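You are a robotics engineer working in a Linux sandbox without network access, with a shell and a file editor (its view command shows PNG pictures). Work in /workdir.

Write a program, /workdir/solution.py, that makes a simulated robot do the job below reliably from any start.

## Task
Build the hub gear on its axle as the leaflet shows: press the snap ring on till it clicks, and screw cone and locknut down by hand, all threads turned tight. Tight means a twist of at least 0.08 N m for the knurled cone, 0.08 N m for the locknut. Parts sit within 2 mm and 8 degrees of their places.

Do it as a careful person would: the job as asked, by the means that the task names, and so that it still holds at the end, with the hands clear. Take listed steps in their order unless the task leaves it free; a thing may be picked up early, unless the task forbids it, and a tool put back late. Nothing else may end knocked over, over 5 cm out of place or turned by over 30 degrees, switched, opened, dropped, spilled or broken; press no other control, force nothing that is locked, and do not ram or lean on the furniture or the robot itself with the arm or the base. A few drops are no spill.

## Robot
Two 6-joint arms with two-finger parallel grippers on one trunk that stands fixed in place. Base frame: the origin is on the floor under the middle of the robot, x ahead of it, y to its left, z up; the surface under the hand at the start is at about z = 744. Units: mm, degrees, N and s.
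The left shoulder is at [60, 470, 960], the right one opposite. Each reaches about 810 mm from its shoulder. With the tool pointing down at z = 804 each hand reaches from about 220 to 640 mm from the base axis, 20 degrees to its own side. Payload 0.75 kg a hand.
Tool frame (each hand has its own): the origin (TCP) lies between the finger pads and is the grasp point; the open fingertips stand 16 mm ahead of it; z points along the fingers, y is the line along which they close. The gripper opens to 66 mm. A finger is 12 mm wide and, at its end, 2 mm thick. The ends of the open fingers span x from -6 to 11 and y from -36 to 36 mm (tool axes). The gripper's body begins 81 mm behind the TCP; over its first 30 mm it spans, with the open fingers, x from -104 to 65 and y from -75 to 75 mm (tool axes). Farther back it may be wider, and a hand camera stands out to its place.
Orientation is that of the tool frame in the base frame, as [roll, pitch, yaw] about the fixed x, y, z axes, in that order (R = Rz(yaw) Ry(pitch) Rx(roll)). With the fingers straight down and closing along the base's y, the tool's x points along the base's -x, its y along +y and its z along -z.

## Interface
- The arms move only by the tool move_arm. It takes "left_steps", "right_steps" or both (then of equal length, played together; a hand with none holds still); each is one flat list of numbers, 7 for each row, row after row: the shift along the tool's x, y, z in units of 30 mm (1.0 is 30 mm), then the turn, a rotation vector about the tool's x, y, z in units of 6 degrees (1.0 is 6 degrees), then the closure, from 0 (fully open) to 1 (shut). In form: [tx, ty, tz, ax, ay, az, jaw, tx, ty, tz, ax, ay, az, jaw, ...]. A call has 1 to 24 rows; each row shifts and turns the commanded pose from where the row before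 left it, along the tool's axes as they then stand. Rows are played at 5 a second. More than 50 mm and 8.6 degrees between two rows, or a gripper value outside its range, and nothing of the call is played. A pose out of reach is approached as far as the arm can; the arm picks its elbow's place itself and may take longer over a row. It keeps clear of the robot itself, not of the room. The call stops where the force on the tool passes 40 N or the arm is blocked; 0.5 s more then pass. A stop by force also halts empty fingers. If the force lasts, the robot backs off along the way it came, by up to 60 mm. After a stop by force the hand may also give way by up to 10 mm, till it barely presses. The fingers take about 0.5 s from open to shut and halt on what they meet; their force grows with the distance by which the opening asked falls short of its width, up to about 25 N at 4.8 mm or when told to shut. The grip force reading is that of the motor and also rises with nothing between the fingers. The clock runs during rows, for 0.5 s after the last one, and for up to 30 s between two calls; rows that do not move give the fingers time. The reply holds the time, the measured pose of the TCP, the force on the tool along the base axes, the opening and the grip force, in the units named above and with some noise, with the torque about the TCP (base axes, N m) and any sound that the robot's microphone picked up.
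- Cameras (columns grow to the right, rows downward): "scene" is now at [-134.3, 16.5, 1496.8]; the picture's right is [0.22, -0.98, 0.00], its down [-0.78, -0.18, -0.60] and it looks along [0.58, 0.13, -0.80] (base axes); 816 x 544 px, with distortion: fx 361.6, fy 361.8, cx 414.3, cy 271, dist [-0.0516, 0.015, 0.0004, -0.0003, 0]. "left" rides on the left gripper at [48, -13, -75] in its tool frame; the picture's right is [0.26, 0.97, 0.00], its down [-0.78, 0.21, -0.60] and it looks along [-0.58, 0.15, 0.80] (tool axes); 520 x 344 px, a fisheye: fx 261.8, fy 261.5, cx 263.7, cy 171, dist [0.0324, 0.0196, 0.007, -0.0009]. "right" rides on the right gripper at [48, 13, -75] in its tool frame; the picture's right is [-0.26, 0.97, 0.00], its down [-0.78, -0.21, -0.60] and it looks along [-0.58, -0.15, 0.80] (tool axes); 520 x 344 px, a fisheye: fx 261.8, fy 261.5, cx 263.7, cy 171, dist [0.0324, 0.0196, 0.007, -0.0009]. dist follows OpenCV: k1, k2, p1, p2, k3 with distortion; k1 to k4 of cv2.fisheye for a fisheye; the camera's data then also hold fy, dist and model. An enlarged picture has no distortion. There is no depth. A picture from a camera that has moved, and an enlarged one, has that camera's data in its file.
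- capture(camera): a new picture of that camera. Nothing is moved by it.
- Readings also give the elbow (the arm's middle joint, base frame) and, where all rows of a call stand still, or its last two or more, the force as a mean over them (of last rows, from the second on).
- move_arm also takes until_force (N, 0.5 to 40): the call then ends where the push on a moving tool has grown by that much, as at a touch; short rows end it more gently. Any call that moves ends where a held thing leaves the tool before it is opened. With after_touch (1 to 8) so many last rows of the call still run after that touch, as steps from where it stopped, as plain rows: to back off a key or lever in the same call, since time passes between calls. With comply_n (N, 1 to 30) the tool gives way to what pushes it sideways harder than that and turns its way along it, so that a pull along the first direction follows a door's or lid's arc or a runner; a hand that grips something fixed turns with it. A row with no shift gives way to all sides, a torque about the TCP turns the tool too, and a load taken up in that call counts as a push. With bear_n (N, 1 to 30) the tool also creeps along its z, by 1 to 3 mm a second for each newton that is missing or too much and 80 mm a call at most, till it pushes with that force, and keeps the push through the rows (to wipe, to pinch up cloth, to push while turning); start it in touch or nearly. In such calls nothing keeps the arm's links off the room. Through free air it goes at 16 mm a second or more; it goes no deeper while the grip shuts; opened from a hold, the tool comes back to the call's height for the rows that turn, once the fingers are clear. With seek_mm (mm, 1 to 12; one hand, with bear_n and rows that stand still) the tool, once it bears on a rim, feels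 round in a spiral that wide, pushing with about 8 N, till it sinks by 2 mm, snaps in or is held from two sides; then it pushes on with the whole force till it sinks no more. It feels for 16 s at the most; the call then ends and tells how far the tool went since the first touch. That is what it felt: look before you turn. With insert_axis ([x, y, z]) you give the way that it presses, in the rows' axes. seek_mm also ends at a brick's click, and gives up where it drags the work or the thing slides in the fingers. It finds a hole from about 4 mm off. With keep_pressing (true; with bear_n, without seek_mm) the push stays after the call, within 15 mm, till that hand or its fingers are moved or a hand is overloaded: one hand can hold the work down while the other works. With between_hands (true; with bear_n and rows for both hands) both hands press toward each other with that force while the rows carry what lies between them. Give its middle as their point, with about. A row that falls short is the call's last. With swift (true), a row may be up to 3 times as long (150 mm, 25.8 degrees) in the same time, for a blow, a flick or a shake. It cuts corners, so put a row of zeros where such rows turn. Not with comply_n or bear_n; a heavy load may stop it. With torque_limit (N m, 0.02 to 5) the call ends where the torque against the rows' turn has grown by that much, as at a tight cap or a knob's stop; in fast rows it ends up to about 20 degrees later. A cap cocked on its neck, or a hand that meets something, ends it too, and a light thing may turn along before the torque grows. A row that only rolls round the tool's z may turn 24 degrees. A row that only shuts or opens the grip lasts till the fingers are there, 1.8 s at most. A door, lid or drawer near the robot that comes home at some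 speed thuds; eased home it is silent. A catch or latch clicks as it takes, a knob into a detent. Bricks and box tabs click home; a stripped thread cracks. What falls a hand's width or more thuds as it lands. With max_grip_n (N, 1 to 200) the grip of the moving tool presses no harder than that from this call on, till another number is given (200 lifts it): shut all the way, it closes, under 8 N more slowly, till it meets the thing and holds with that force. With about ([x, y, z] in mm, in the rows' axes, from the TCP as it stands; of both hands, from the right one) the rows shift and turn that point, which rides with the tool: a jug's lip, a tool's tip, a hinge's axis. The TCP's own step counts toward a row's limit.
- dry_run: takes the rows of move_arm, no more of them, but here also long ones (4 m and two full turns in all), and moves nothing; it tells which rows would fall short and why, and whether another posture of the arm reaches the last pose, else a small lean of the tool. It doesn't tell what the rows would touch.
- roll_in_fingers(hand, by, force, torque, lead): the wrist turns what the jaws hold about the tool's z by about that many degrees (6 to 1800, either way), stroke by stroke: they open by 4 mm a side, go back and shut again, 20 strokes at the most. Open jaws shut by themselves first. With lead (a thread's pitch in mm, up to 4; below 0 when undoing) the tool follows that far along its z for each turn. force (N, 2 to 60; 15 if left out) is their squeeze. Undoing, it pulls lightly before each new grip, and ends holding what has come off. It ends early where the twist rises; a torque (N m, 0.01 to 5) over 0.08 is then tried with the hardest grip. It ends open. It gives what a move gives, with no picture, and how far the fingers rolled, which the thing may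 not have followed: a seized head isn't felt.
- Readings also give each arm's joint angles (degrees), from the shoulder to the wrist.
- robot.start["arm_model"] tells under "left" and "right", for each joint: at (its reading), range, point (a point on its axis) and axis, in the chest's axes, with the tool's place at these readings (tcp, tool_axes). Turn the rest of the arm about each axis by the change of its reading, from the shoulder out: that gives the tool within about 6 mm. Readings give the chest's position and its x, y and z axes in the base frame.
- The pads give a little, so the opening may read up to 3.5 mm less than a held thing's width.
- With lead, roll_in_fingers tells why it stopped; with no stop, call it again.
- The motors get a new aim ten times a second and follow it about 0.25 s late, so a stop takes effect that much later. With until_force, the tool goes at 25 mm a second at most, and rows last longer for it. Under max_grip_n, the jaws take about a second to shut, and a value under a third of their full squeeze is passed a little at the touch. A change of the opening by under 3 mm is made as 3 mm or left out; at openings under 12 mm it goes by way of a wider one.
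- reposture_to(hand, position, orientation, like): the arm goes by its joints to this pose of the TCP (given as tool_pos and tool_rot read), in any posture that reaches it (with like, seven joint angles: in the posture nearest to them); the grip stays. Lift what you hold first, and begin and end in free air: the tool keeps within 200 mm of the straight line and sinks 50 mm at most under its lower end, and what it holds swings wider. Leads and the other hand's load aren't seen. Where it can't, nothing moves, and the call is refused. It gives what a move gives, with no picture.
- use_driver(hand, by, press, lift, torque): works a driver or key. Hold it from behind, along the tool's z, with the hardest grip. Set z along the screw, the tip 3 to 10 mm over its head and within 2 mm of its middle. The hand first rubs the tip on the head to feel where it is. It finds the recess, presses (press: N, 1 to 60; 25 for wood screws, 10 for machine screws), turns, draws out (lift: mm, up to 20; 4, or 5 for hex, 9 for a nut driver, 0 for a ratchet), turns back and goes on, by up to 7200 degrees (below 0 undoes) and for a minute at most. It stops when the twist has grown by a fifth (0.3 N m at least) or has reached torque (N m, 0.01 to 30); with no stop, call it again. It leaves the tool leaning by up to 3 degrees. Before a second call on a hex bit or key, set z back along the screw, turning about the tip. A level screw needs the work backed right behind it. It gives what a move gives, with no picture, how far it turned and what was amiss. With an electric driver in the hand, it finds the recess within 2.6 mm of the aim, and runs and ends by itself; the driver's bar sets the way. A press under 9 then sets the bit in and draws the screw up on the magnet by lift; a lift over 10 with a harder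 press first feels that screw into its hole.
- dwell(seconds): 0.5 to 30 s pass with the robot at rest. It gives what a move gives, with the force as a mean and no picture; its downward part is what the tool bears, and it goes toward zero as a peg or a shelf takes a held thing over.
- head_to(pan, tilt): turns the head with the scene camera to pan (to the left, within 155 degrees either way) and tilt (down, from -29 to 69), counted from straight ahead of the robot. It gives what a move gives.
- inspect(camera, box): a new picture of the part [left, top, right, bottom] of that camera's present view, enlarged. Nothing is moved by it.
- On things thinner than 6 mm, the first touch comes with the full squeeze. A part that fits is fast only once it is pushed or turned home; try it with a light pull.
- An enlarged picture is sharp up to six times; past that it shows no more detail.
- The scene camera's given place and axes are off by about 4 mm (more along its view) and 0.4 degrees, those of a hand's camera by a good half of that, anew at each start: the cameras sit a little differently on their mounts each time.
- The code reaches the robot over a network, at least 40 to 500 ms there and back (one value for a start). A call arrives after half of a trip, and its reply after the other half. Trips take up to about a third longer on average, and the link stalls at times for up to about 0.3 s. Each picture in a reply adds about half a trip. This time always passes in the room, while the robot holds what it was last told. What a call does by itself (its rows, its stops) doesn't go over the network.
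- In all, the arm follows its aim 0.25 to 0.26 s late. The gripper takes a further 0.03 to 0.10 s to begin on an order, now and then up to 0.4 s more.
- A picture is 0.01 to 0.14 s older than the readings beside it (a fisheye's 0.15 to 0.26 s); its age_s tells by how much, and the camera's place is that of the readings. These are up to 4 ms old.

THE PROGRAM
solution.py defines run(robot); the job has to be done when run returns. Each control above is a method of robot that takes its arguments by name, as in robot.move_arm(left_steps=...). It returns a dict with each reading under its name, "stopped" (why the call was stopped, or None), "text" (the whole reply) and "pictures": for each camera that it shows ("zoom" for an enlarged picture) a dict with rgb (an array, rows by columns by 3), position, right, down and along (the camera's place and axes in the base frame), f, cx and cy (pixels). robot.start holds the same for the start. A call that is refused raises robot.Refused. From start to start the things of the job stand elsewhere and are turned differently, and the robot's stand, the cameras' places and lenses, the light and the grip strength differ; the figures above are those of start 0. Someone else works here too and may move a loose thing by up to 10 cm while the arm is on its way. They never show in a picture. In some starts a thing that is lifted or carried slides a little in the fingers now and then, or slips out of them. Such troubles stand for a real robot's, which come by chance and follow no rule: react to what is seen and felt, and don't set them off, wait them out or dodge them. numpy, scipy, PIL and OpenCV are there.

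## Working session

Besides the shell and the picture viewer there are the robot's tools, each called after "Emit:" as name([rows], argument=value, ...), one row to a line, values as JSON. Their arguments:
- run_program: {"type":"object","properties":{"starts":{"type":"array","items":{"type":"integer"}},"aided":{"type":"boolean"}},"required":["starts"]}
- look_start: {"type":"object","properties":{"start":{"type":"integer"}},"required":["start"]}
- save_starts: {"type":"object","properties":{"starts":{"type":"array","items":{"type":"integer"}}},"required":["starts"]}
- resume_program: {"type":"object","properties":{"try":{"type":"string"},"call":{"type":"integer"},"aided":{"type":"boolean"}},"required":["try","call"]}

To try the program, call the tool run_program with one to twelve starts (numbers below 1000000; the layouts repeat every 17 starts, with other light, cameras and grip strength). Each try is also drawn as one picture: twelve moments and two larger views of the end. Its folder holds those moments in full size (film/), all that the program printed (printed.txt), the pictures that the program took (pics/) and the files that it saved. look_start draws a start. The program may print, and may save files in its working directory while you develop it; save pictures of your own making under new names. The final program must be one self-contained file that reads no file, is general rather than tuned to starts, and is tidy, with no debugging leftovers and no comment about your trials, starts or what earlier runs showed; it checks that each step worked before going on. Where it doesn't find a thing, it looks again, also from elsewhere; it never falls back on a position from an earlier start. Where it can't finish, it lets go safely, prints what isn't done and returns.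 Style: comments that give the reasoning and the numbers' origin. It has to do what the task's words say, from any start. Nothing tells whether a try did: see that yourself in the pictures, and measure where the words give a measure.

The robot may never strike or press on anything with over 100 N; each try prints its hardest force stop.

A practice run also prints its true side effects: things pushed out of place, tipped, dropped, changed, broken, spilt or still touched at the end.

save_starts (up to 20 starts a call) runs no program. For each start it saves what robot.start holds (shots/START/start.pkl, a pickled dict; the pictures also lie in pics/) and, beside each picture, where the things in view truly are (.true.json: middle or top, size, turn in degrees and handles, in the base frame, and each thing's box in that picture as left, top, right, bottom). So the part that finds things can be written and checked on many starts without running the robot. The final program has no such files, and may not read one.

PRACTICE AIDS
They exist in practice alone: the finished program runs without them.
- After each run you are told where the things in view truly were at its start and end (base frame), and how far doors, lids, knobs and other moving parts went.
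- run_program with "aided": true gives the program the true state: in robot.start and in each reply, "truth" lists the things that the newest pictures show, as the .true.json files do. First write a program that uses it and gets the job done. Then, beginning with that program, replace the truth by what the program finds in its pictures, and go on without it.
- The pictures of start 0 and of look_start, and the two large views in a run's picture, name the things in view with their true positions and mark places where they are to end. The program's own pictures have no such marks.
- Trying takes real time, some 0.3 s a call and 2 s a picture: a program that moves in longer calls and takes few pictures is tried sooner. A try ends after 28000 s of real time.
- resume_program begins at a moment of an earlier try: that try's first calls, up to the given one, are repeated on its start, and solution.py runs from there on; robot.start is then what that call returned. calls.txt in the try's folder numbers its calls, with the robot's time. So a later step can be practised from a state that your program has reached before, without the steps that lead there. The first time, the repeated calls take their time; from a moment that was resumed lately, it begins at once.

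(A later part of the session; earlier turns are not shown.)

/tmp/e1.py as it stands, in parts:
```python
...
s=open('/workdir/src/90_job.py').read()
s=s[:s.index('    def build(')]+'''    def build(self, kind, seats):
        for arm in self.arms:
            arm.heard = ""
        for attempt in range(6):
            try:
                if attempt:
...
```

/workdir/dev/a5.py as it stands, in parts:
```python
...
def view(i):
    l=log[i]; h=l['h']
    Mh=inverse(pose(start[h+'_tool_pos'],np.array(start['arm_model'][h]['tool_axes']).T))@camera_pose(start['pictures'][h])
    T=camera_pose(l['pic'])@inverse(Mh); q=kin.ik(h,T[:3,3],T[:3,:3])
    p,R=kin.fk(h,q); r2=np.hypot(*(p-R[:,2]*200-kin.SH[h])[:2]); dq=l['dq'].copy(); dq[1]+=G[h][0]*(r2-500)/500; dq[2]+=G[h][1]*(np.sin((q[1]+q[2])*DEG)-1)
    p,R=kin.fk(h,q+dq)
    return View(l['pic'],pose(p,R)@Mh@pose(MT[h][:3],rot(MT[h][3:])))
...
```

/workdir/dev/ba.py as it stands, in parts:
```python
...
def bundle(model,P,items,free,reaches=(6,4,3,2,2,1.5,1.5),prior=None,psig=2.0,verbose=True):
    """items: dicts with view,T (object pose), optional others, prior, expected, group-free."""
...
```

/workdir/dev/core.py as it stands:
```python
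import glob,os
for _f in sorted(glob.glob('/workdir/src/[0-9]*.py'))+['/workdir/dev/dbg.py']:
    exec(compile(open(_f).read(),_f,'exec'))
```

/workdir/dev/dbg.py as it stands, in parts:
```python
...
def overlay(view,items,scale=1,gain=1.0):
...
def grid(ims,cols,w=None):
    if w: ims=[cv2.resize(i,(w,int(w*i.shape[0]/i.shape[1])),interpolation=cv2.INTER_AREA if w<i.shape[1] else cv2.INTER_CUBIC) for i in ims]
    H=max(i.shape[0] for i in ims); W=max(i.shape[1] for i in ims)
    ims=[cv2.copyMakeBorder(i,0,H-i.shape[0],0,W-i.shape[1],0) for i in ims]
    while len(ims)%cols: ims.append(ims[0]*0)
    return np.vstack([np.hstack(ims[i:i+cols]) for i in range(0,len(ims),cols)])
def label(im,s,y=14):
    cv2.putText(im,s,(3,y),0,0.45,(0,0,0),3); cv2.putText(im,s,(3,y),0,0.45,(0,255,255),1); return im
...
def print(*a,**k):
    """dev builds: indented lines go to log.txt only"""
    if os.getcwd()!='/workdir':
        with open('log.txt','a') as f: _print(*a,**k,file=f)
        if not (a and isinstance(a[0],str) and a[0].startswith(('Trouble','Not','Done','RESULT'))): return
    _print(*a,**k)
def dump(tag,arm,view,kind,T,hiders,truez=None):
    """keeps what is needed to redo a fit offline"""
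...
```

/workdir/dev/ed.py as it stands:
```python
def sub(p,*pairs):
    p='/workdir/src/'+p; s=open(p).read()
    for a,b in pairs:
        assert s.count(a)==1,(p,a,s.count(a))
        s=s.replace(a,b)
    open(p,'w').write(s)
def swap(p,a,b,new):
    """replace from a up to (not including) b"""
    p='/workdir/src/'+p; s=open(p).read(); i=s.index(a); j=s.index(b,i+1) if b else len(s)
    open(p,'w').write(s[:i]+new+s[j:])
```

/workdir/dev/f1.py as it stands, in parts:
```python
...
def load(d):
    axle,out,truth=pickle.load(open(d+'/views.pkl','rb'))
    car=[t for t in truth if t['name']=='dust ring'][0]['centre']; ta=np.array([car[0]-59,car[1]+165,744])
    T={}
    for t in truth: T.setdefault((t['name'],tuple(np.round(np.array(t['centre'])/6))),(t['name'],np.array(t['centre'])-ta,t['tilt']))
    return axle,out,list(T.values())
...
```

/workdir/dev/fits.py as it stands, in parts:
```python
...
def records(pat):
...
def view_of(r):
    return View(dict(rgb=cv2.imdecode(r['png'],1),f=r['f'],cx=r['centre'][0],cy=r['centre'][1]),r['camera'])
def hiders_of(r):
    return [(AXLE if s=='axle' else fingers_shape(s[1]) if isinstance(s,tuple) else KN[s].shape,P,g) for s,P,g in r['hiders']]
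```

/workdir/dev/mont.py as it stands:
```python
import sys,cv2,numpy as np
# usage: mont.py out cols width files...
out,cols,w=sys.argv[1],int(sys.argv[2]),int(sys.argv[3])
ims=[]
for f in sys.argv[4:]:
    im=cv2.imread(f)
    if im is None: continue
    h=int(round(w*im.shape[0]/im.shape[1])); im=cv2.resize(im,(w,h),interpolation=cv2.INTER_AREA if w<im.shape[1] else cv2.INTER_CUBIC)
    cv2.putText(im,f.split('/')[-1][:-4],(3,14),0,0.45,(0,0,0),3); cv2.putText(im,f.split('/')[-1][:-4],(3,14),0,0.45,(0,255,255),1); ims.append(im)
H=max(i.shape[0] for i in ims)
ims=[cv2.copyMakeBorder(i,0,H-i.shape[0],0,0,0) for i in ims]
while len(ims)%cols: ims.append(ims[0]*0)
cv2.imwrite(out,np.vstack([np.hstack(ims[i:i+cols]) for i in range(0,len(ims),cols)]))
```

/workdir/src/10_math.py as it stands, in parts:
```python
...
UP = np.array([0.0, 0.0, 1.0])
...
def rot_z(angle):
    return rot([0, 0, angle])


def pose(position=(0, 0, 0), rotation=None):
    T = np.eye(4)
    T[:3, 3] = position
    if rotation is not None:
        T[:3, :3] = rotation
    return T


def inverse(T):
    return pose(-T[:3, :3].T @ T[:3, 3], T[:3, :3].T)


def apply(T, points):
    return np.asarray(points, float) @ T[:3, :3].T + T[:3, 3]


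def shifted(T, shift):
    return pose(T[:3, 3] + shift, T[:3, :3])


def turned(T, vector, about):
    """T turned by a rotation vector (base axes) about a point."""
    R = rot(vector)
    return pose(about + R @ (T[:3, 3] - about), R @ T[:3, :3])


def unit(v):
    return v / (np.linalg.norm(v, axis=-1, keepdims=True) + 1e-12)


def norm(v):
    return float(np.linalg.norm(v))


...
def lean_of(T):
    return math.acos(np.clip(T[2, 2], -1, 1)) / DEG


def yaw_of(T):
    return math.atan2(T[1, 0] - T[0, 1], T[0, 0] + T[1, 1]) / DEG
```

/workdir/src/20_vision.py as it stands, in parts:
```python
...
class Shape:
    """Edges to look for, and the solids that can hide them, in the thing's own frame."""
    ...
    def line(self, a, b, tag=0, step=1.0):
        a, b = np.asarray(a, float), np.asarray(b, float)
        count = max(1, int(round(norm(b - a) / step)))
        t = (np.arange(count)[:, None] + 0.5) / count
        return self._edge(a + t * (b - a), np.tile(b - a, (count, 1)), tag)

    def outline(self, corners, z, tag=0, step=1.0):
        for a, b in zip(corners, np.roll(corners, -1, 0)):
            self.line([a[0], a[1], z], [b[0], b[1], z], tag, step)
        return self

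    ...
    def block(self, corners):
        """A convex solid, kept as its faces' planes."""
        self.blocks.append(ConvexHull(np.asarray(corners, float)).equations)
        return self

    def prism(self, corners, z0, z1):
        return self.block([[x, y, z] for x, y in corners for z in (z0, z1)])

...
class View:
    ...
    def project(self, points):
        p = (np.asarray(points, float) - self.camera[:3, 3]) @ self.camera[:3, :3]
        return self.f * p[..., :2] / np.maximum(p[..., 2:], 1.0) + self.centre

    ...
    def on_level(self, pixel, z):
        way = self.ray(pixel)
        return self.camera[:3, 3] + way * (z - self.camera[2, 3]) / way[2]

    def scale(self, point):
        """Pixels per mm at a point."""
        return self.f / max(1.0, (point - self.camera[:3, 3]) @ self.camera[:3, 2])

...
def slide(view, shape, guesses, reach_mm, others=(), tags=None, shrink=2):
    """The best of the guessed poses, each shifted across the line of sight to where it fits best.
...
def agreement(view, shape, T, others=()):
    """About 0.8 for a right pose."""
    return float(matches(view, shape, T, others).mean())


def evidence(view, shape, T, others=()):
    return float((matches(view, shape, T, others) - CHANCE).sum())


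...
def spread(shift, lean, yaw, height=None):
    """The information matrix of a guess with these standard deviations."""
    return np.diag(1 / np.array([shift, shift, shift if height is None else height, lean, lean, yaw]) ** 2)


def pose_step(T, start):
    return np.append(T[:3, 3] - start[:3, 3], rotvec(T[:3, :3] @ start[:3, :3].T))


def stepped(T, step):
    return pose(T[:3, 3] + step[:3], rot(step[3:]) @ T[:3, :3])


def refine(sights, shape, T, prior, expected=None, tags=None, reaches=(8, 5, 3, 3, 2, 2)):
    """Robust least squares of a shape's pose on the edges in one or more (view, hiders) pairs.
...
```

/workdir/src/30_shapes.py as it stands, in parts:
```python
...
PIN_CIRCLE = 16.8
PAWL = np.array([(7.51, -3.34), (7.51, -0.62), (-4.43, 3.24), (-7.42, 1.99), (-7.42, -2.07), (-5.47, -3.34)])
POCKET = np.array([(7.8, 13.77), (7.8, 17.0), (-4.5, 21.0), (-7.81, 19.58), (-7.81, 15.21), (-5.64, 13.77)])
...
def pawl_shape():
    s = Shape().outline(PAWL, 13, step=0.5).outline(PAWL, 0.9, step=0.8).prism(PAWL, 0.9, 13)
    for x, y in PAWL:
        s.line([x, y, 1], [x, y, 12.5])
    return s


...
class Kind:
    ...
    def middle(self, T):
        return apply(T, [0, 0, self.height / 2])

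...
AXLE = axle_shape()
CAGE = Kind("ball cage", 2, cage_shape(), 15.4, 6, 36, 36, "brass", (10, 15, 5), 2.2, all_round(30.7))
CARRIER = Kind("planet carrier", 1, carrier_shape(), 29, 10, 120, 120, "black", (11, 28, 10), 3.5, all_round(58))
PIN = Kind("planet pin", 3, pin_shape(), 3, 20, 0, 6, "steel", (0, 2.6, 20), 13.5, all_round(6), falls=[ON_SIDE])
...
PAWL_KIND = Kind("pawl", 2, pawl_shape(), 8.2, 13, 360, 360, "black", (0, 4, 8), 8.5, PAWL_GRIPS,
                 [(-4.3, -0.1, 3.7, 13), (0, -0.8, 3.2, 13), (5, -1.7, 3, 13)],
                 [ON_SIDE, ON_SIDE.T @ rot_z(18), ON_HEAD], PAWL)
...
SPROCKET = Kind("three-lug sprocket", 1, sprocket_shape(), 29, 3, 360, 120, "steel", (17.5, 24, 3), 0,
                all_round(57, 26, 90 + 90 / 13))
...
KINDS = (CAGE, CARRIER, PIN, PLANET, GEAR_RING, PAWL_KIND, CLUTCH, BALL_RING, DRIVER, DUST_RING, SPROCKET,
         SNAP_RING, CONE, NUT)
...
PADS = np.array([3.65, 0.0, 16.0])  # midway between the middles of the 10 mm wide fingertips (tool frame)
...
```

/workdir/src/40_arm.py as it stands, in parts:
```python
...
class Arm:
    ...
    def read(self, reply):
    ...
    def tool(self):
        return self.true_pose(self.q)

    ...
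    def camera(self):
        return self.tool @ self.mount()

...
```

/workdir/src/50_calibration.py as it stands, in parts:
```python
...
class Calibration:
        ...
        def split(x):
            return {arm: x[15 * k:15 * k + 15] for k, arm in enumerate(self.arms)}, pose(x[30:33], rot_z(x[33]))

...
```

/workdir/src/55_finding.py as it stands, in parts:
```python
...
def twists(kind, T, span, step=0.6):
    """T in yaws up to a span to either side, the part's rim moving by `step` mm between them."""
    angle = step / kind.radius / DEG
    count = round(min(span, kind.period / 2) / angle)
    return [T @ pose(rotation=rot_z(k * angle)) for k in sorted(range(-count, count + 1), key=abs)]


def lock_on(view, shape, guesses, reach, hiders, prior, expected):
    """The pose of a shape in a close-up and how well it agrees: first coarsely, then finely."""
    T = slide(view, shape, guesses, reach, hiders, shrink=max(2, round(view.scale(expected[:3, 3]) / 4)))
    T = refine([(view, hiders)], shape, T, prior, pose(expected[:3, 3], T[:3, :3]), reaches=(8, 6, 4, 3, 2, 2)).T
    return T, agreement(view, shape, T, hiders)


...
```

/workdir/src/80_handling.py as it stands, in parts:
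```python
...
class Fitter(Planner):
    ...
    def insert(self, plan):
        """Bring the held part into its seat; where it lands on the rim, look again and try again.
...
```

```bash
cd /workdir; cat > dev/p2.py <<'E'
import sys; sys.path.insert(0,'/workdir/dev')
exec(open('/workdir/dev/fits.py').read())
exec(open('/workdir/dev/ba.py').read().split('\n',1)[1])
R=pickle.load(open('dev/p1.pkl','rb'))
def inset(C,d):
    n=unit(np.roll(C,-1,0)-C)@[[0,1],[-1,0]]   # inward normals of ccw outline
    m=np.roll(n,1,0)
    return C+d*(n+m)/(1+(n*m).sum(1))[:,None]
def model(P):
    C=np.array([(P['x0'],-3.34),(P['x0'],P['y1']),(P['x2'],P['y2']),(-7.42,P['y3']),(-7.42,P['y4']),(P['x5'],-3.34)])
    I=inset(C,P['b']); s=Shape()
    def ol(C,z,N):
        for a,b,n in zip(C,np.roll(C,-1,0),N): s.line([*a,z],[*b,z],step=norm(b-a)/n)
    N=[5,24,6,8,5,24]
    ol(I,13,N); ol(C,13-P['h'],N); ol(C,P['z0'],[4,16,4,5,3,16])
    for x,y in C: s.line([x,y,1],[x,y,12.3])
    s.block([(*c,z) for c in C for z in (P['z0'],13-P['h'])]+[(*c,13) for c in I])
    return s
P=dict(x0=7.51,y1=-0.62,x2=-4.43,y2=3.24,y3=1.99,y4=-2.07,x5=-5.47,b=0.4,h=0.4,z0=0.9)
S=model(P); items=[]
for r in R:
    if r['tag']=='examine' or r['tag']!='held' and r['z'] is None: continue
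    v=view_of(r); h=hiders_of(r); T=r['T']; line=unit(T[:3,3]-v.camera[:3,3])
    if r['tag']=='held':
        best=None
        for d,a in product((-6,-3,0,3),(0,-5,5)):
            G=turned(shifted(T,d*line),a*r['tool'][:3,1],PAWL_KIND.middle(T)+d*line)
            G=slide(v,S,[G],1.5,h,shrink=2)
            G=refine([(v,h)],S,G,spread(3,4,4),reaches=(5,4,3,2,2)).T
            e=evidence(v,S,G,h)
            if best is None or e>best[0]: best=(e,G)
        T=best[1]; pr=spread(5,5,5)
    else:
        T=pose(v.on_level(v.project(T[:3,3]),r['z']-0.5),rot_z(yaw_of(T))); T=slide(v,S,[T],1.5,h,shrink=2); pr=spread(3,0.4,4,0.7)
    items.append(dict(T=T,sights=[(v,h)],prior=pr,r=r))
for k in range(2): P=bundle(model,P,items,list(P),reaches=(4,3,2,2,1.5,1.5))
S=model(P)
for it in items:
    r=it['r']; v,h=it['sights'][0]
    if r['tag']=='held': print(r['run'],r['n'],'%.2f'%agreement(v,S,it['T'],h),'%.2f'%agreement(v,PAWL_KIND.shape,r['T'],h),pose_step(inverse(r['tool'])@it['T'],inverse(r['tool'])@r['T']),None if r['z'] is None else round(it['T'][2,3]-r['z'],1),round(lean_of(it['T']),1))
print('loose dz',np.array([it['T'][2,3]-it['r']['z'] for it in items if it['r']['tag']!='held']))
pickle.dump((P,[(it['r']['run'],it['r']['n'],it['T']) for it in items]),open('dev/p2.pkl','wb'))
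E
time python3 dev/p2.py
```

```text
x0=7.54(0.01), y1=-0.62(0.00), x2=-4.42(0.01), y2=3.27(0.01), y3=1.98(0.01), y4=-2.03(0.01), x5=-5.42(0.01), b=0.40(0.00), h=0.45(0.00), z0=0.84(0.02) share 0.84
x0=7.55(0.01), y1=-0.61(0.00), x2=-4.41(0.01), y2=3.27(0.01), y3=1.98(0.01), y4=-2.03(0.01), x5=-5.42(0.01), b=0.40(0.00), h=0.45(0.00), z0=0.83(0.02) share 0.84
047_start30 58 0.83 0.80 [ 0.31  0.18 -0.72 -0.56  1.04 -0.17] -0.7 0.7
047_start30 59 0.76 0.70 [ 0.56  0.1  -1.26  0.41  0.9   0.3 ] None 1.4
047_start30 61 0.74 0.82 [ 2.22  0.55 -5.77  0.64 -4.84 -0.27] None 0.7
047_start30 63 0.78 0.76 [ 2.1   0.49 -5.47  1.02 -4.58 -0.12] None 4.8
047_start30 68 0.75 0.70 [ 0.38  0.15 -0.81 -1.32  0.45 -0.17] None 1.5
047_start30 69 0.73 0.71 [-0.01  0.17  0.03 -1.57  0.66 -0.66] None 2.0
047_start30 71 0.74 0.72 [ 0.38  0.55 -0.85 -3.15  0.44 -1.2 ] None 3.4
047_start30 73 0.71 0.72 [ 0.44  0.36 -0.97 -2.32  0.45 -0.76] None 2.7
047_start30 75 0.73 0.71 [ 0.51  0.39 -1.11 -2.36  0.42 -0.9 ] None 2.7
047_start30 77 0.71 0.68 [ 0.57  0.21 -1.25 -1.66  0.39 -0.45] None 1.8
047_start30 79 0.77 0.73 [-0.44  0.44 -0.46 -2.91 -1.83 -1.7 ] None 4.1
047_start30 82 0.72 0.72 [ 0.31  0.15 -0.84 -0.58  0.73 -0.35] -0.6 0.3
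047_start30 83 0.74 0.80 [ 0.43  0.22 -1.15 -0.68  0.69 -0.21] None 1.1
047_start30 85 0.64 0.65 [ 0.61 -0.71 -1.19  3.99  1.38  2.14] None 4.0
047_start31 57 0.75 0.75 [ 0.39 -0.06 -1.19 -0.25  0.83 -0.09] -0.8 0.7
047_start31 58 0.76 0.67 [ 0.35 -0.07 -1.08 -0.16  0.85  0.03] None 1.5
047_start31 60 0.72 0.78 [-0.32 -0.07 -2.04 -1.52 -7.78 -2.08] None 0.5
047_start31 63 0.78 0.70 [ 0.2   0.02 -0.47 -0.13  0.38  0.03] -0.7 3.1
047_start31 64 0.79 0.71 [ 0.13  0.04 -0.31 -0.32  0.42 -0.09] None 0.3
047_start31 66 0.78 0.74 [ 0.   -0.01 -0.09 -0.13  0.43 -0.06] -0.2 0.2
047_start31 67 0.75 0.74 [ 0.04 -0.02 -0.17 -0.04  0.44 -0.03] None 0.6
047_start31 69 0.77 0.78 [-0.26  0.23  0.1  -0.8  -0.26 -0.45] None 0.5
047_start33 81 0.77 0.77 [ 0.07 -0.01 -0.2  -0.23  0.4  -0.2 ] -1.6 0.7
047_start33 82 0.78 0.80 [ 0.08  0.02 -0.24 -0.29  0.35 -0.25] None 0.3
047_start33 84 0.76 0.79 [ 0.09  0.   -0.24 -0.2   0.38 -0.2 ] None 0.8
047_start33 86 0.73 0.78 [ 0.25  0.11 -0.46 -0.53  0.57 -0.39] None 1.0
047_start33 89 0.76 0.79 [ 0.23  0.03 -0.83 -0.04  0.94 -1.56] -1.5 0.8
047_start33 90 0.76 0.79 [ 0.26  0.04 -0.82  0.01  1.   -1.66] None 1.4
047_start33 92 0.75 0.68 [ 2.04  1.04 -5.46  0.9  -4.66 -0.09] -0.9 0.1
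047_start33 93 0.79 0.64 [ 1.98  0.89 -5.24  1.15 -4.44 -0.36] None 5.0
047_start33 95 0.66 0.50 [ 2.4   0.87 -6.2   1.48 -4.9  -0.13] None 5.0
047_start33 99 0.78 0.72 [ 0.38  0.21 -1.02 -0.69  0.93 -0.32] None 0.1
047_start33 100 0.78 0.67 [ 1.56  0.78 -4.38  0.56 -4.87 -0.57] None 1.1
047_start33 102 0.75 0.71 [ 0.53  0.7  -2.91 -1.46 -6.59 -2.31] None 5.1
047_start33 103 0.78 0.69 [ 1.05  0.76 -3.33 -2.47 -5.21 -2.8 ] None 4.8
047_start33 105 0.79 0.70 [ 1.37  0.97 -4.14 -3.3  -5.9  -3.23] None 5.6
047_start33 107 0.66 0.70 [ 1.68  0.53 -4.72  0.35 -5.8  -0.1 ] None 5.4
047_start34 58 0.70 0.74 [ 0.28 -0.03 -0.86 -0.17  0.88  0.05] 0.1 0.4
047_start34 59 0.79 0.73 [ 0.31 -0.05 -0.93 -0.13  0.79  0.05] None 1.0
047_start34 61 0.68 0.57 [-0.05  0.53 -0.61 -2.72 -0.16 -1.21] None 2.4
047_start34 64 0.81 0.79 [ 0.07  0.01 -0.22 -0.24  0.85 -0.14] -1.4 1.1
047_start34 65 0.81 0.81 [ 0.12  0.05 -0.35 -0.39  0.76 -0.19] None 0.9
047_start34 67 0.74 0.68 [ 0.05 -0.03 -0.2  -0.08  0.67 -0.04] -0.4 0.2
047_start34 68 0.74 0.66 [ 0.01  0.04 -0.14 -0.33  0.58 -0.24] None 3.5
047_start34 70 0.75 0.68 [ 0.08 -0.01 -0.3  -0.08  0.57 -0.12] None 0.9
047_start34 72 0.77 0.74 [ 0.26  0.02 -0.37 -0.23  1.26 -0.07] None 1.7
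047_start35 61 0.78 0.79 [ 0.28  0.18 -0.91 -0.72  0.99 -0.26] -0.9 0.1
047_start35 62 0.79 0.75 [ 0.38  0.22 -1.14 -0.3   0.93 -0.06] None 1.5
047_start35 64 0.68 0.64 [ 0.61 -0.29 -1.57  2.28  1.03  1.03] None 2.4
047_start35 67 0.72 0.67 [ 0.1   0.03 -0.33 -0.34  0.39 -0.26] 0.2 0.1
047_start35 68 0.72 0.72 [ 0.11  0.03 -0.35 -0.37  0.4  -0.26] None 0.5
047_start35 70 0.67 0.70 [ 0.09  0.03 -0.36 -0.31  0.28 -0.34] None 0.6
loose dz [-0.48 -0.18 -0.92 -0.84 -0.91 -1.4  -0.55 -1.01 -1.47 -1.51 -1.29 -1.31 -1.38 -0.81 -0.85 -0.22 -0.76 -0.4  -0.5  -0.59 -0.32  2.09  0.44 -0.39  0.34 -0.31 -0.06 -1.    0.08 -0.17 -1.24 -0.15 -1.2
 -0.61  3.27  0.35  0.39 -1.11 -0.57  0.5  -0.39  0.03 -0.02  0.09]
real	0m14.215s
user	0m13.527s
sys	0m0.726s
```

```bash
cd /workdir; cat > /tmp/e1.py <<'E'
exec(open('/workdir/dev/ed.py').read())
sub('30_shapes.py',
('PAWL = np.array([(7.51, -3.34), (7.51, -0.62), (-4.43, 3.24), (-7.42, 1.99), (-7.42, -2.07), (-5.47, -3.34)])',
 'PAWL = np.array([(7.55, -3.34), (7.55, -0.61), (-4.41, 3.27), (-7.42, 1.98), (-7.42, -2.03), (-5.42, -3.34)])'),
('''    s = Shape().outline(PAWL, 13, step=0.5).outline(PAWL, 0.9, step=0.8).prism(PAWL, 0.9, 13)
    for x, y in PAWL:
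        s.line([x, y, 1], [x, y, 12.5])
    return s
''','''    after = unit(np.roll(PAWL, -1, 0) - PAWL) @ [[0, 1], [-1, 0]]
    before = np.roll(after, 1, 0)
    face = PAWL + 0.4 * (after + before) / (1 + (after * before).sum(1))[:, None]  # inside its bevel
    s = Shape().outline(face, 13, step=0.6).outline(PAWL, 12.55, step=0.6).outline(PAWL, 0.83, step=0.7)
    for x, y in PAWL:
        s.line([x, y, 1], [x, y, 12.3])
    return s.block([(*corner, z) for corners, z in ((PAWL, 0.83), (PAWL, 12.55), (face, 13)) for corner in corners])
'''))
E
python3 /tmp/e1.py
cat > dev/p3.py <<'E'
exec(open('/workdir/dev/fits.py').read())
import time
best={(a,b):T for a,b,T in pickle.load(open('dev/p2.pkl','rb'))[1]}
def settle(view, shape, guesses, reach, hiders, prior):
    T = slide(view, shape, guesses, reach, hiders, shrink=max(2, round(view.scale(guesses[0][:3, 3]) / 4)))
    return refine([(view, hiders)], shape, T, prior, reaches=(6, 4, 3, 2, 2)).T
def new(view,kind,expected,hiders,tool):
    T=settle(view,kind.shape,twists(kind,expected,3),1.5,hiders,spread(1,1.2,4,0.6))
    found=[]
    for drop in (0,3,6,9):
        guesses=[shifted(turned(g,a*tool[:3,1],apply(tool,PADS)),-drop*UP) for g in twists(kind,expected,8,1.2) for a in (0,-5,5,-10,10)]
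        found.append(settle(view,kind.shape,guesses,2.5,hiders,spread(1.5,2.5,4,1.2)))
    other=max(found,key=lambda T:evidence(view,kind.shape,T,hiders))
    a,b=evidence(view,kind.shape,T,hiders),evidence(view,kind.shape,other,hiders)
    return other if b>1.15*a+4 else T
def old(view,kind,expected,hiders,tool):
    prior = spread(1.0, 1.2, 4, 0.6)
    T = refine([(view, hiders)], kind.shape, expected, prior, reaches=(12, 8, 5, 3, 2, 2)).T
    score = agreement(view, kind.shape, T, hiders)
    if score < 0.7:
        guesses = [turned(guess, angle * tool[:3, 1], apply(tool, PADS)) for guess in twists(kind, expected, 9) for angle in (0, -4, 4, -8, 8)]
        other, merit = lock_on(view, kind.shape, guesses, 6, hiders, spread(2, 2, 4), expected)
        T, score = (other, merit) if merit > score + 0.08 else (T, score)
    return T
rng=np.random.default_rng(int(sys.argv[1])); res={}; cnt={}; tt=0
for r in records('047_*'):
    if r['tag']!='held': continue
    k=r['K']; cnt[k.name]=cnt.get(k.name,0)+1
    if k.name not in('pawl','planet pin') and cnt[k.name]%3!=int(sys.argv[1]): continue
    if k.name in('pawl','planet pin') and cnt[k.name]%2!=int(sys.argv[1]): continue
    v=view_of(r); h=hiders_of(r); T=best.get((r['run'],r['n']),r['T']); tool=r['tool']
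    if k is SPROCKET and agreement(v,k.shape,T,h)<0.8: continue
    for mode in ('small','slid'):
        E=stepped(T,rng.normal(0,1,6)*[.4,.4,.4,.8,.8,1])
        if mode=='slid': E=shifted(turned(E,rng.normal(0,5)*tool[:3,1],apply(tool,PADS)),rng.uniform(2,8)*UP)
        for f in (old,new):
            t=time.time(); G=f(v,k,E,h,tool); tt=max(tt,time.time()-t)
            d=pose_step(G,T)
            res.setdefault((k.name,mode,f.__name__),[]).append([norm(d[:2]),abs(d[2]),norm(d[3:5])])
print('tmax',tt)
for k in KINDS:
    print(k.name.ljust(20),*[f"| {m} {f} xy {np.median(a[:,0]):.2f}/{a[:,0].max():.1f} z {a[:,1].max():.1f} l {a[:,2].max():.0f} bad {(a[:,0]>0.6).sum()}/{len(a)}" for m in('small','slid') for f in('old','new') for a in [np.array(res.get((k.name,m,f),[[0,0,0]]))]])
E
(python3 dev/p3.py 0 > /tmp/o0 2>&1 &  python3 dev/p3.py 1 > /tmp/o1 2>&1; wait); cat /tmp/o0 /tmp/o1
```

```text
tmax 1.4024629592895508
ball cage            | small old xy 0.02/0.1 z 0.1 l 1 bad 0/14 | small new xy 0.01/0.1 z 0.1 l 1 bad 0/14 | slid old xy 0.03/2.6 z 5.0 l 5 bad 4/14 | slid new xy 0.02/0.1 z 0.1 l 1 bad 0/14
planet carrier       | small old xy 0.02/0.1 z 0.1 l 0 bad 0/9 | small new xy 0.02/0.1 z 0.1 l 0 bad 0/9 | slid old xy 0.48/1.9 z 4.8 l 12 bad 4/9 | slid new xy 0.03/0.0 z 0.1 l 0 bad 0/9
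planet pin           | small old xy 0.15/0.9 z 0.5 l 2 bad 1/27 | small new xy 0.14/2.5 z 1.3 l 7 bad 2/27 | slid old xy 0.76/3.3 z 6.6 l 13 bad 15/27 | slid new xy 0.36/3.0 z 6.0 l 7 bad 9/27
planet gear          | small old xy 0.02/0.1 z 0.2 l 0 bad 0/15 | small new xy 0.03/0.1 z 0.2 l 0 bad 0/15 | slid old xy 0.05/2.7 z 4.4 l 9 bad 3/15 | slid new xy 0.06/0.4 z 0.5 l 1 bad 0/15
gear ring            | small old xy 0.00/0.0 z 0.0 l 0 bad 0/5 | small new xy 0.00/0.0 z 0.0 l 0 bad 0/5 | slid old xy 0.00/0.0 z 0.0 l 0 bad 0/5 | slid new xy 0.00/0.0 z 0.0 l 0 bad 0/5
pawl                 | small old xy 0.08/0.8 z 0.4 l 3 bad 2/26 | small new xy 0.07/0.8 z 0.7 l 3 bad 1/26 | slid old xy 0.62/3.7 z 8.9 l 9 bad 13/26 | slid new xy 0.11/3.5 z 1.9 l 14 bad 5/26
bronze clutch        | small old xy 0.01/0.0 z 0.0 l 0 bad 0/4 | small new xy 0.02/0.0 z 0.0 l 0 bad 0/4 | slid old xy 0.12/1.2 z 3.2 l 4 bad 1/4 | slid new xy 0.03/0.0 z 0.1 l 0 bad 0/4
ball ring            | small old xy 0.02/0.1 z 0.1 l 0 bad 0/4 | small new xy 0.02/0.2 z 0.1 l 0 bad 0/4 | slid old xy 0.86/1.9 z 2.1 l 2 bad 2/4 | slid new xy 0.02/0.1 z 0.1 l 0 bad 0/4
sprocket driver      | small old xy 0.00/0.0 z 0.0 l 0 bad 0/4 | small new xy 0.00/0.0 z 0.0 l 0 bad 0/4 | slid old xy 0.21/1.2 z 1.9 l 3 bad 1/4 | slid new xy 0.01/0.0 z 0.0 l 0 bad 0/4
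dust ring            | small old xy 0.02/0.0 z 0.0 l 0 bad 0/4 | small new xy 0.02/0.0 z 0.0 l 0 bad 0/4 | slid old xy 0.87/1.2 z 1.0 l 2 bad 3/4 | slid new xy 0.03/0.7 z 1.5 l 3 bad 1/4
three-lug sprocket   | small old xy 0.01/0.0 z 0.0 l 0 bad 0/1 | small new xy 0.01/0.0 z 0.0 l 0 bad 0/1 | slid old xy 0.02/0.0 z 0.0 l 0 bad 0/1 | slid new xy 0.02/0.0 z 0.0 l 0 bad 0/1
snap ring            | small old xy 0.30/0.5 z 0.3 l 2 bad 0/2 | small new xy 0.54/1.0 z 0.2 l 0 bad 1/2 | slid old xy 2.25/3.4 z 5.0 l 4 bad 2/2 | slid new xy 0.45/0.5 z 1.7 l 1 bad 0/2
knurled cone         | small old xy 0.04/0.1 z 0.1 l 0 bad 0/2 | small new xy 0.05/0.1 z 0.1 l 0 bad 0/2 | slid old xy 0.91/1.8 z 1.7 l 2 bad 1/2 | slid new xy 0.24/0.5 z 0.4 l 1 bad 0/2
locknut              | small old xy 0.02/0.0 z 0.0 l 0 bad 0/2 | small new xy 0.01/0.0 z 0.0 l 0 bad 0/2 | slid old xy 0.03/0.0 z 0.0 l 0 bad 0/2 | slid new xy 0.04/0.1 z 0.1 l 0 bad 0/2
tmax 1.4090874195098877
ball cage            | small old xy 0.01/0.0 z 0.1 l 1 bad 0/15 | small new xy 0.02/0.1 z 0.1 l 1 bad 0/15 | slid old xy 0.07/3.1 z 5.5 l 13 bad 4/15 | slid new xy 0.02/0.2 z 0.2 l 2 bad 0/15
planet carrier       | small old xy 0.01/0.1 z 0.0 l 1 bad 0/10 | small new xy 0.01/0.1 z 0.0 l 1 bad 0/10 | slid old xy 0.01/1.1 z 1.9 l 7 bad 1/10 | slid new xy 0.02/0.0 z 0.1 l 1 bad 0/10
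planet pin           | small old xy 0.14/0.8 z 0.7 l 4 bad 3/27 | small new xy 0.14/2.0 z 2.0 l 2 bad 2/27 | slid old xy 0.77/4.6 z 6.5 l 15 bad 15/27 | slid new xy 0.27/3.0 z 6.2 l 10 bad 7/27
planet gear          | small old xy 0.02/0.1 z 0.1 l 0 bad 0/16 | small new xy 0.02/0.1 z 0.1 l 0 bad 0/16 | slid old xy 0.06/1.7 z 3.0 l 5 bad 2/16 | slid new xy 0.04/0.2 z 0.3 l 0 bad 0/16
gear ring            | small old xy 0.00/0.0 z 0.0 l 0 bad 0/5 | small new xy 0.00/0.0 z 0.0 l 0 bad 0/5 | slid old xy 0.01/2.4 z 2.5 l 3 bad 1/5 | slid new xy 0.00/0.0 z 0.0 l 0 bad 0/5
pawl                 | small old xy 0.07/1.0 z 1.1 l 2 bad 2/26 | small new xy 0.05/0.3 z 0.2 l 1 bad 0/26 | slid old xy 0.12/3.5 z 6.4 l 9 bad 5/26 | slid new xy 0.07/1.4 z 0.9 l 2 bad 1/26
bronze clutch        | small old xy 0.01/0.0 z 0.0 l 1 bad 0/5 | small new xy 0.01/0.1 z 0.0 l 0 bad 0/5 | slid old xy 0.02/2.2 z 4.2 l 7 bad 2/5 | slid new xy 0.01/0.0 z 0.1 l 0 bad 0/5
ball ring            | small old xy 0.01/0.0 z 0.0 l 0 bad 0/4 | small new xy 0.01/0.0 z 0.0 l 0 bad 0/4 | slid old xy 0.02/0.0 z 0.0 l 0 bad 0/4 | slid new xy 0.03/0.1 z 0.0 l 0 bad 0/4
sprocket driver      | small old xy 0.00/0.0 z 0.0 l 0 bad 0/4 | small new xy 0.01/0.0 z 0.0 l 0 bad 0/4 | slid old xy 0.01/2.3 z 2.0 l 1 bad 1/4 | slid new xy 0.01/0.0 z 0.0 l 0 bad 0/4
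dust ring            | small old xy 0.01/0.0 z 0.0 l 0 bad 0/5 | small new xy 0.01/0.0 z 0.0 l 0 bad 0/5 | slid old xy 1.44/1.9 z 1.4 l 2 bad 5/5 | slid new xy 0.01/0.0 z 0.0 l 0 bad 0/5
three-lug sprocket   | small old xy 0.00/0.0 z 0.0 l 0 bad 0/1 | small new xy 0.01/0.0 z 0.0 l 0 bad 0/1 | slid old xy 0.00/0.0 z 0.0 l 0 bad 0/1 | slid new xy 0.01/0.0 z 0.0 l 0 bad 0/1
snap ring            | small old xy 0.02/0.2 z 0.2 l 2 bad 0/3 | small new xy 0.04/0.1 z 0.4 l 2 bad 0/3 | slid old xy 3.99/4.1 z 4.7 l 6 bad 3/3 | slid new xy 0.14/0.2 z 0.2 l 3 bad 0/3
knurled cone         | small old xy 0.04/0.1 z 0.1 l 0 bad 0/2 | small new xy 0.04/0.1 z 0.0 l 0 bad 0/2 | slid old xy 0.02/0.0 z 0.1 l 0 bad 0/2 | slid new xy 0.02/0.0 z 0.0 l 0 bad 0/2
locknut              | small old xy 0.01/0.0 z 0.0 l 0 bad 0/2 | small new xy 0.06/0.1 z 0.1 l 0 bad 0/2 | slid old xy 0.04/0.1 z 0.1 l 0 bad 0/2 | slid new xy 0.02/0.0 z 0.0 l 0 bad 0/2
```

```bash
cd /workdir; cat > dev/p4.py <<'E'
exec(open('/workdir/dev/fits.py').read())
ims=[]
R=[r for r in records('047_*') if r['tag']=='held' and r['kind']=='planet pin']
for r in R[::3][:15]:
    v=view_of(r); c=v.project(PIN.middle(r['T'])); s=v.scale(r['T'][:3,3])*10
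    im=overlay(v,[(PIN.shape,r['T'],hiders_of(r))],scale=2,gain=1.4)
    im=cv2.getRectSubPix(im,(int(4*s),int(4*s)),tuple(2*c))
    ims.append(label(cv2.resize(im,(384,384),interpolation=cv2.INTER_AREA),f"{r['run']} {r['n']} {agreement(v,PIN.shape,r['T'],hiders_of(r)):.2f} l{lean_of(r['T']):.0f}"))
cv2.imwrite('m0.jpg',grid(ims,5))
E
python3 dev/p4.py
```

```text
(no output)
```

View /workdir/m0.jpg

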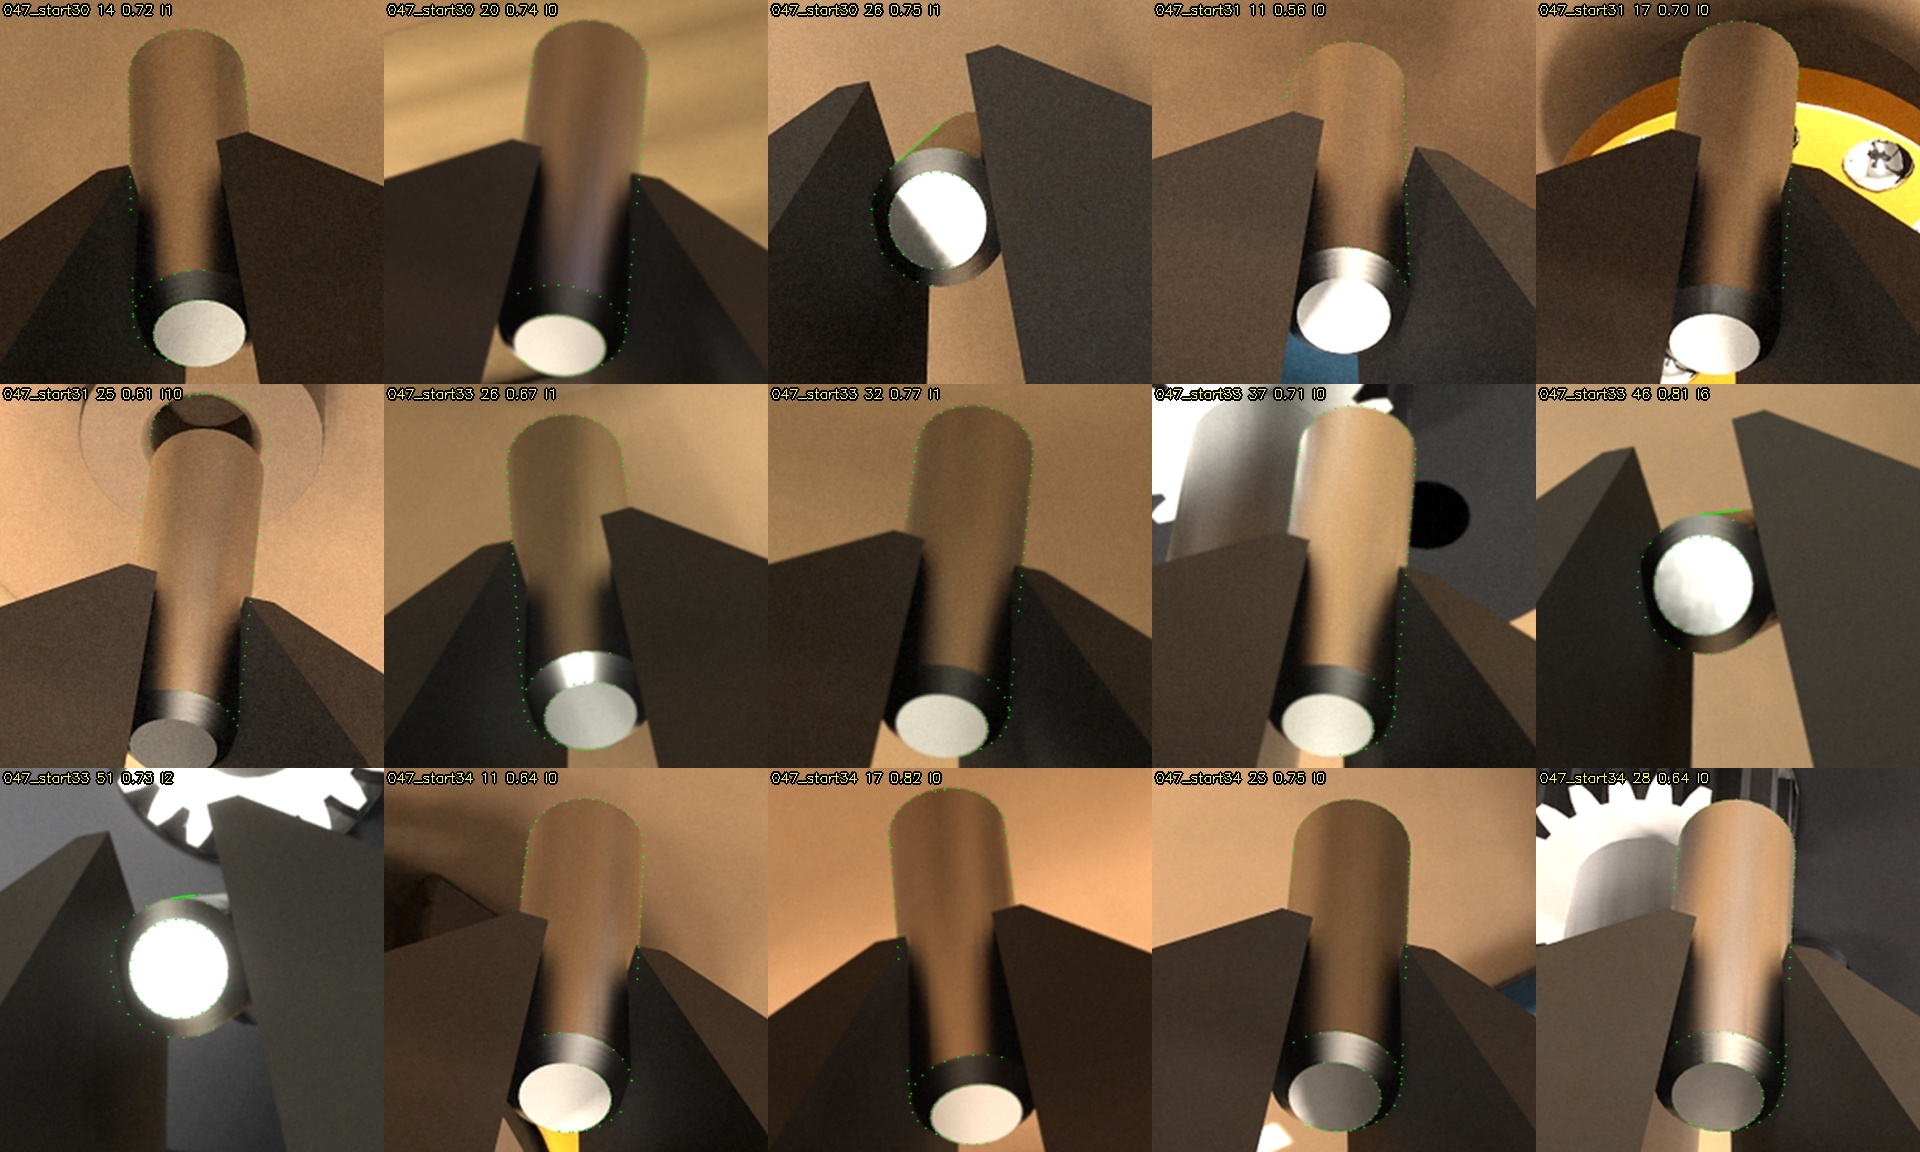

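```bash
cd /workdir; cat > dev/p5.py <<'E'
exec(open('/workdir/dev/fits.py').read())
data=pickle.load(open('dev/s2.pkl','rb')); out=pickle.load(open('dev/s5.pkl','rb'))
refs=[x for v in out.values() for x in v]
def old(view,axle,hiders): return refine([(view, hiders)], AXLE, axle, spread(0.8, 0.08, 0.3, 0.4), reaches=(6, 4, 3, 2)).T
def mk(reach,prior,depths,reaches=(8,6,4,3,2,2)):
    def new(view,axle,hiders):
        line=unit(apply(axle,[0,0,50])-view.camera[:3,3])
        T=slide(view,AXLE,[shifted(axle,d*line) for d in depths],reach,hiders,shrink=2)
        return refine([(view, hiders)], AXLE, T, prior, reaches=reaches).T
    return new
M={'old':old,'a':mk(4,spread(1,.25,.3,.6),(0,)),'b':mk(4,spread(1,.25,.3,.6),(0,-1.5,1.5)),'c':mk(4,spread(1.5,.4,.4,1),(0,-1.5,1.5)),'d':mk(4,spread(1,.12,.3,.6),(0,-1.5,1.5))}
rng=np.random.default_rng(0); res={}
for (r,Tp,Tt),ref in zip(data,refs):
    if ref[4]<0.7: continue
    v=view_of(r); h=hiders_of(r); T=v.camera@ref[2]
    for held in (None,CAGE,CARRIER):
        hh=list(h)
        if held is not None:
            top=apply(r['tool'],PADS); hh.append((held.shape,pose(top-held.tip*UP),0.7))
        for name,f in M.items():
            G=f(v,r['T'],hh)
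            res.setdefault((name,held and held.name),[]).append([norm((apply(G,[0,0,z])-apply(T,[0,0,z]))[:2]) for z in (43,54,116)]+[abs(G[2,3]-T[2,3])])
for k,a in sorted(res.items(),key=lambda x:str(x[0][1])):
    a=np.array(a); print(k,len(a),'median',np.median(a,0),'90%',np.percentile(a,90,axis=0),'max',a.max(0))
E
time python3 dev/p5.py
```

```text
('old', None) 119 median [0.04 0.05 0.11 0.09] 90% [0.48 0.51 0.62 0.34] max [1.28 1.32 1.55 1.17]
('a', None) 119 median [0.01 0.01 0.02 0.03] 90% [0.03 0.03 0.05 0.07] max [0.05 0.07 0.25 0.3 ]
('b', None) 119 median [0.02 0.02 0.02 0.04] 90% [0.04 0.04 0.06 0.1 ] max [0.08 0.07 0.21 0.4 ]
('c', None) 119 median [0.01 0.01 0.01 0.02] 90% [0.02 0.02 0.03 0.06] max [0.07 0.07 0.23 0.37]
('d', None) 119 median [0.02 0.02 0.04 0.05] 90% [0.06 0.07 0.16 0.16] max [0.09 0.1  0.22 0.44]
('old', 'ball cage') 119 median [0.07 0.08 0.16 0.11] 90% [0.39 0.49 0.91 0.38] max [1.33 1.37 1.68 1.31]
('a', 'ball cage') 119 median [0.03 0.03 0.04 0.05] 90% [0.06 0.06 0.11 0.15] max [0.22 0.28 0.58 0.41]
('b', 'ball cage') 119 median [0.03 0.03 0.04 0.07] 90% [0.08 0.09 0.15 0.21] max [0.16 0.2  0.41 0.61]
('c', 'ball cage') 119 median [0.02 0.02 0.03 0.05] 90% [0.07 0.07 0.11 0.17] max [0.13 0.16 0.38 0.53]
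('d', 'ball cage') 119 median [0.03 0.04 0.07 0.09] 90% [0.11 0.12 0.26 0.29] max [0.15 0.19 0.44 0.73]
('old', 'planet carrier') 119 median [0.29 0.3  0.51 0.19] 90% [0.75 0.81 1.06 0.64] max [1.33 1.37 1.67 1.37]
('a', 'planet carrier') 119 median [0.08 0.08 0.1  0.13] 90% [0.29 0.26 0.41 0.4 ] max [0.55 0.64 1.16 0.65]
('b', 'planet carrier') 119 median [0.09 0.1  0.13 0.24] 90% [0.28 0.27 0.41 0.74] max [0.9  0.95 1.28 2.57]
('c', 'planet carrier') 119 median [0.09 0.09 0.11 0.16] 90% [0.25 0.25 0.33 0.52] max [0.91 0.96 1.29 2.59]
('d', 'planet carrier') 119 median [0.1  0.11 0.17 0.26] 90% [0.33 0.36 0.6  0.87] max [0.95 0.97 1.33 2.66]
real	0m59.109s
user	0m58.866s
sys	0m0.133s
```

```bash
cd /workdir; grep -n -i "snap" src_bak_044/*.py | head -30; grep -h "snap ring" runs/047_start30/log.txt runs/047_start34/log.txt | head -30; grep -i "snap" shots/0/pics/*scene*.true.json | head; python3 - <<'E'
import json,glob
for s in (0,1,2,3,7):
    for f in glob.glob(f'/workdir/shots/{s}/**/*.true.json',recursive=True):
        d=json.load(open(f))
        for t in (d if isinstance(d,list) else d.get('things',d.get('truth',[]))):
            if 'snap' in json.dumps(t): print(s,t); break
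        else: continue
        break
E
```

```text
src_bak_044/30_shapes.py:120:def snap_ring_shape():
src_bak_044/30_shapes.py:181:SNAP_RING = Kind("snap ring", 1, snap_ring_shape(), 20.3, 2.5, 0, 360, "brass", (17.8, 20.2, 2), -0.5, all_round(40.6))
src_bak_044/30_shapes.py:185:         SNAP_RING, CONE, NUT)
src_bak_044/30_shapes.py:196:        (SPROCKET, 105, -70, 21, 10, 14.7, 13), (SNAP_RING, -98, -160, 18, 10, 17.2, 12.5)]
src_bak_044/85_fastening.py:62:        return any(sound in arm.heard for arm in self.arms for sound in ("snap", "click"))
src_bak_044/85_fastening.py:65:        """Push the snap ring down with both fingertips till it clicks; that takes about 21 N."""
src_bak_044/85_fastening.py:74:                raise Trouble("the snap ring is not on the driver")
src_bak_044/85_fastening.py:77:            goal = pose(seen[:3, 3] + (SNAP_RING.height + 1) * UP - R @ corners, R)
src_bak_044/85_fastening.py:89:            raise Trouble("the snap ring does not click")
src_bak_044/90_job.py:32:        yield SNAP_RING, self.on(DRIVER, [0, 0, 19.7], 2.5, 1.5)
src_bak_044/90_job.py:79:        if part.kind is SNAP_RING:
   lost ['ball cage', 'ball cage', 'planet carrier', 'planet pin', 'planet pin', 'planet pin', 'planet gear', 'planet gear', 'planet gear', 'gear ring', 'pawl', 'pawl', 'bronze clutch', 'ball ring', 'sprocket driver', 'dust ring', 'three-lug sprocket', 'snap ring', 'knurled cone', 'locknut']
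   found snap ring 1.22 [ -96.54 -159.66    9.91] 0 0
  choose snap ring direct 5.3 pick 2.7 seat 2.5 lean 0
    loose snap ring score 0.92 lean 0 [-0.03 -1.23 -0.29] [ 282.07 -192.17  755.33]
    loose snap ring score 0.94 lean 0 [ 0.04 -0.54 -0.04] [ 282.11 -192.71  755.28]
  pick snap ring right cost 5.9 b 330 tilt 2 turn 0 lift 0.0 slope 0
    held snap ring score 0.79 w 39.2 [-0.9  -0.07 -0.23  0.14  2.45 -0.02]
    held snap ring score 0.75 w 39.2 [-0.03 -0.12 -0.01  1.05 -1.07 -0.2 ]
    held snap ring score 0.78 w 39.2 [ 0.57 -0.06 -0.58 -2.51  1.46  0.42]
    held snap ring score 0.79 w 39.2 [ 0.18  0.12 -0.49  0.01  1.09  0.12]
    check snap ring score 0.87 [ 0.05  0.15  2.82 -0.74 -0.13 -0.01]
  stroke snap ring right by 6 tilt 14 cost 3.2
    check snap ring score 0.82 [ 1.23  0.    2.63  0.02 -0.59 -0.01]
Done: the hub is built, the snap ring has clicked, and cone and locknut are tight.
   lost ['ball cage', 'ball cage', 'planet carrier', 'planet pin', 'planet pin', 'planet pin', 'planet gear', 'planet gear', 'planet gear', 'gear ring', 'pawl', 'pawl', 'bronze clutch', 'ball ring', 'sprocket driver', 'dust ring', 'three-lug sprocket', 'snap ring', 'knurled cone', 'locknut']
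   found snap ring 1.23 [ -96.55 -159.59    9.92] 0 0
  choose snap ring direct 7.3 pick 2.6 seat 2.2 lean 0
    loose snap ring score 0.92 lean 1 [ 0.32 -0.41  0.85] [287.14 -91.04 756.24]
  pick snap ring left cost 6.9 b 342 tilt 14 turn 0 lift 1.5 slope 0
    held snap ring score 0.75 w 40.0 [ 0.06  0.18 -0.34  0.44  2.24 -0.06]
    held snap ring score 0.73 w 40.0 [-0.14  0.01 -0.12 -0.53 -2.75  0.12]
    held snap ring score 0.72 w 40.0 [-0.08  0.02  0.17 -0.02 -0.13 -0.11]
    check snap ring score 0.85 [ 0.18 -0.31  3.12 -0.7   0.69 -0.01]
  stroke snap ring left by 6 tilt 2 cost 3.1
    check snap ring score 0.89 [ 0.02 -1.37  2.86 -0.1  -0.48  0.01]
Done: the hub is built, the snap ring has clicked, and cone and locknut are tight.
3 {'name': 'snap ring', 'centre': [435.0, -290.0, 755.0], 'size': [41.0, 41.0, 3.0], 'yaw': -90.0, 'tilt': 0, 'foot_top_z': [754.0, 757.0], 'box': [503, 295, 522, 310]}
7 {'name': 'snap ring', 'centre': [385.0, -190.0, 755.0], 'size': [41.0, 41.0, 3.0], 'yaw': -90.0, 'tilt': 0, 'foot_top_z': [754.0, 757.0], 'box': [484, 299, 504, 317]}
```

```bash
cd /workdir; python3 dev/mont.py m0.jpg 3 640 $(ls runs/047_start30/dbg/*snap* | head -1) $(ls runs/047_start34/dbg/*snap* | head -2) $(ls runs/047_start34/dbg/*snap* | tail -3); grep -l -i "snap" dev/x*.py; grep -n -i "gap" dev/x3*.py dev/x4*.py | head
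```

```text
dev/x31.py
dev/x40.py
dev/x6.py
```

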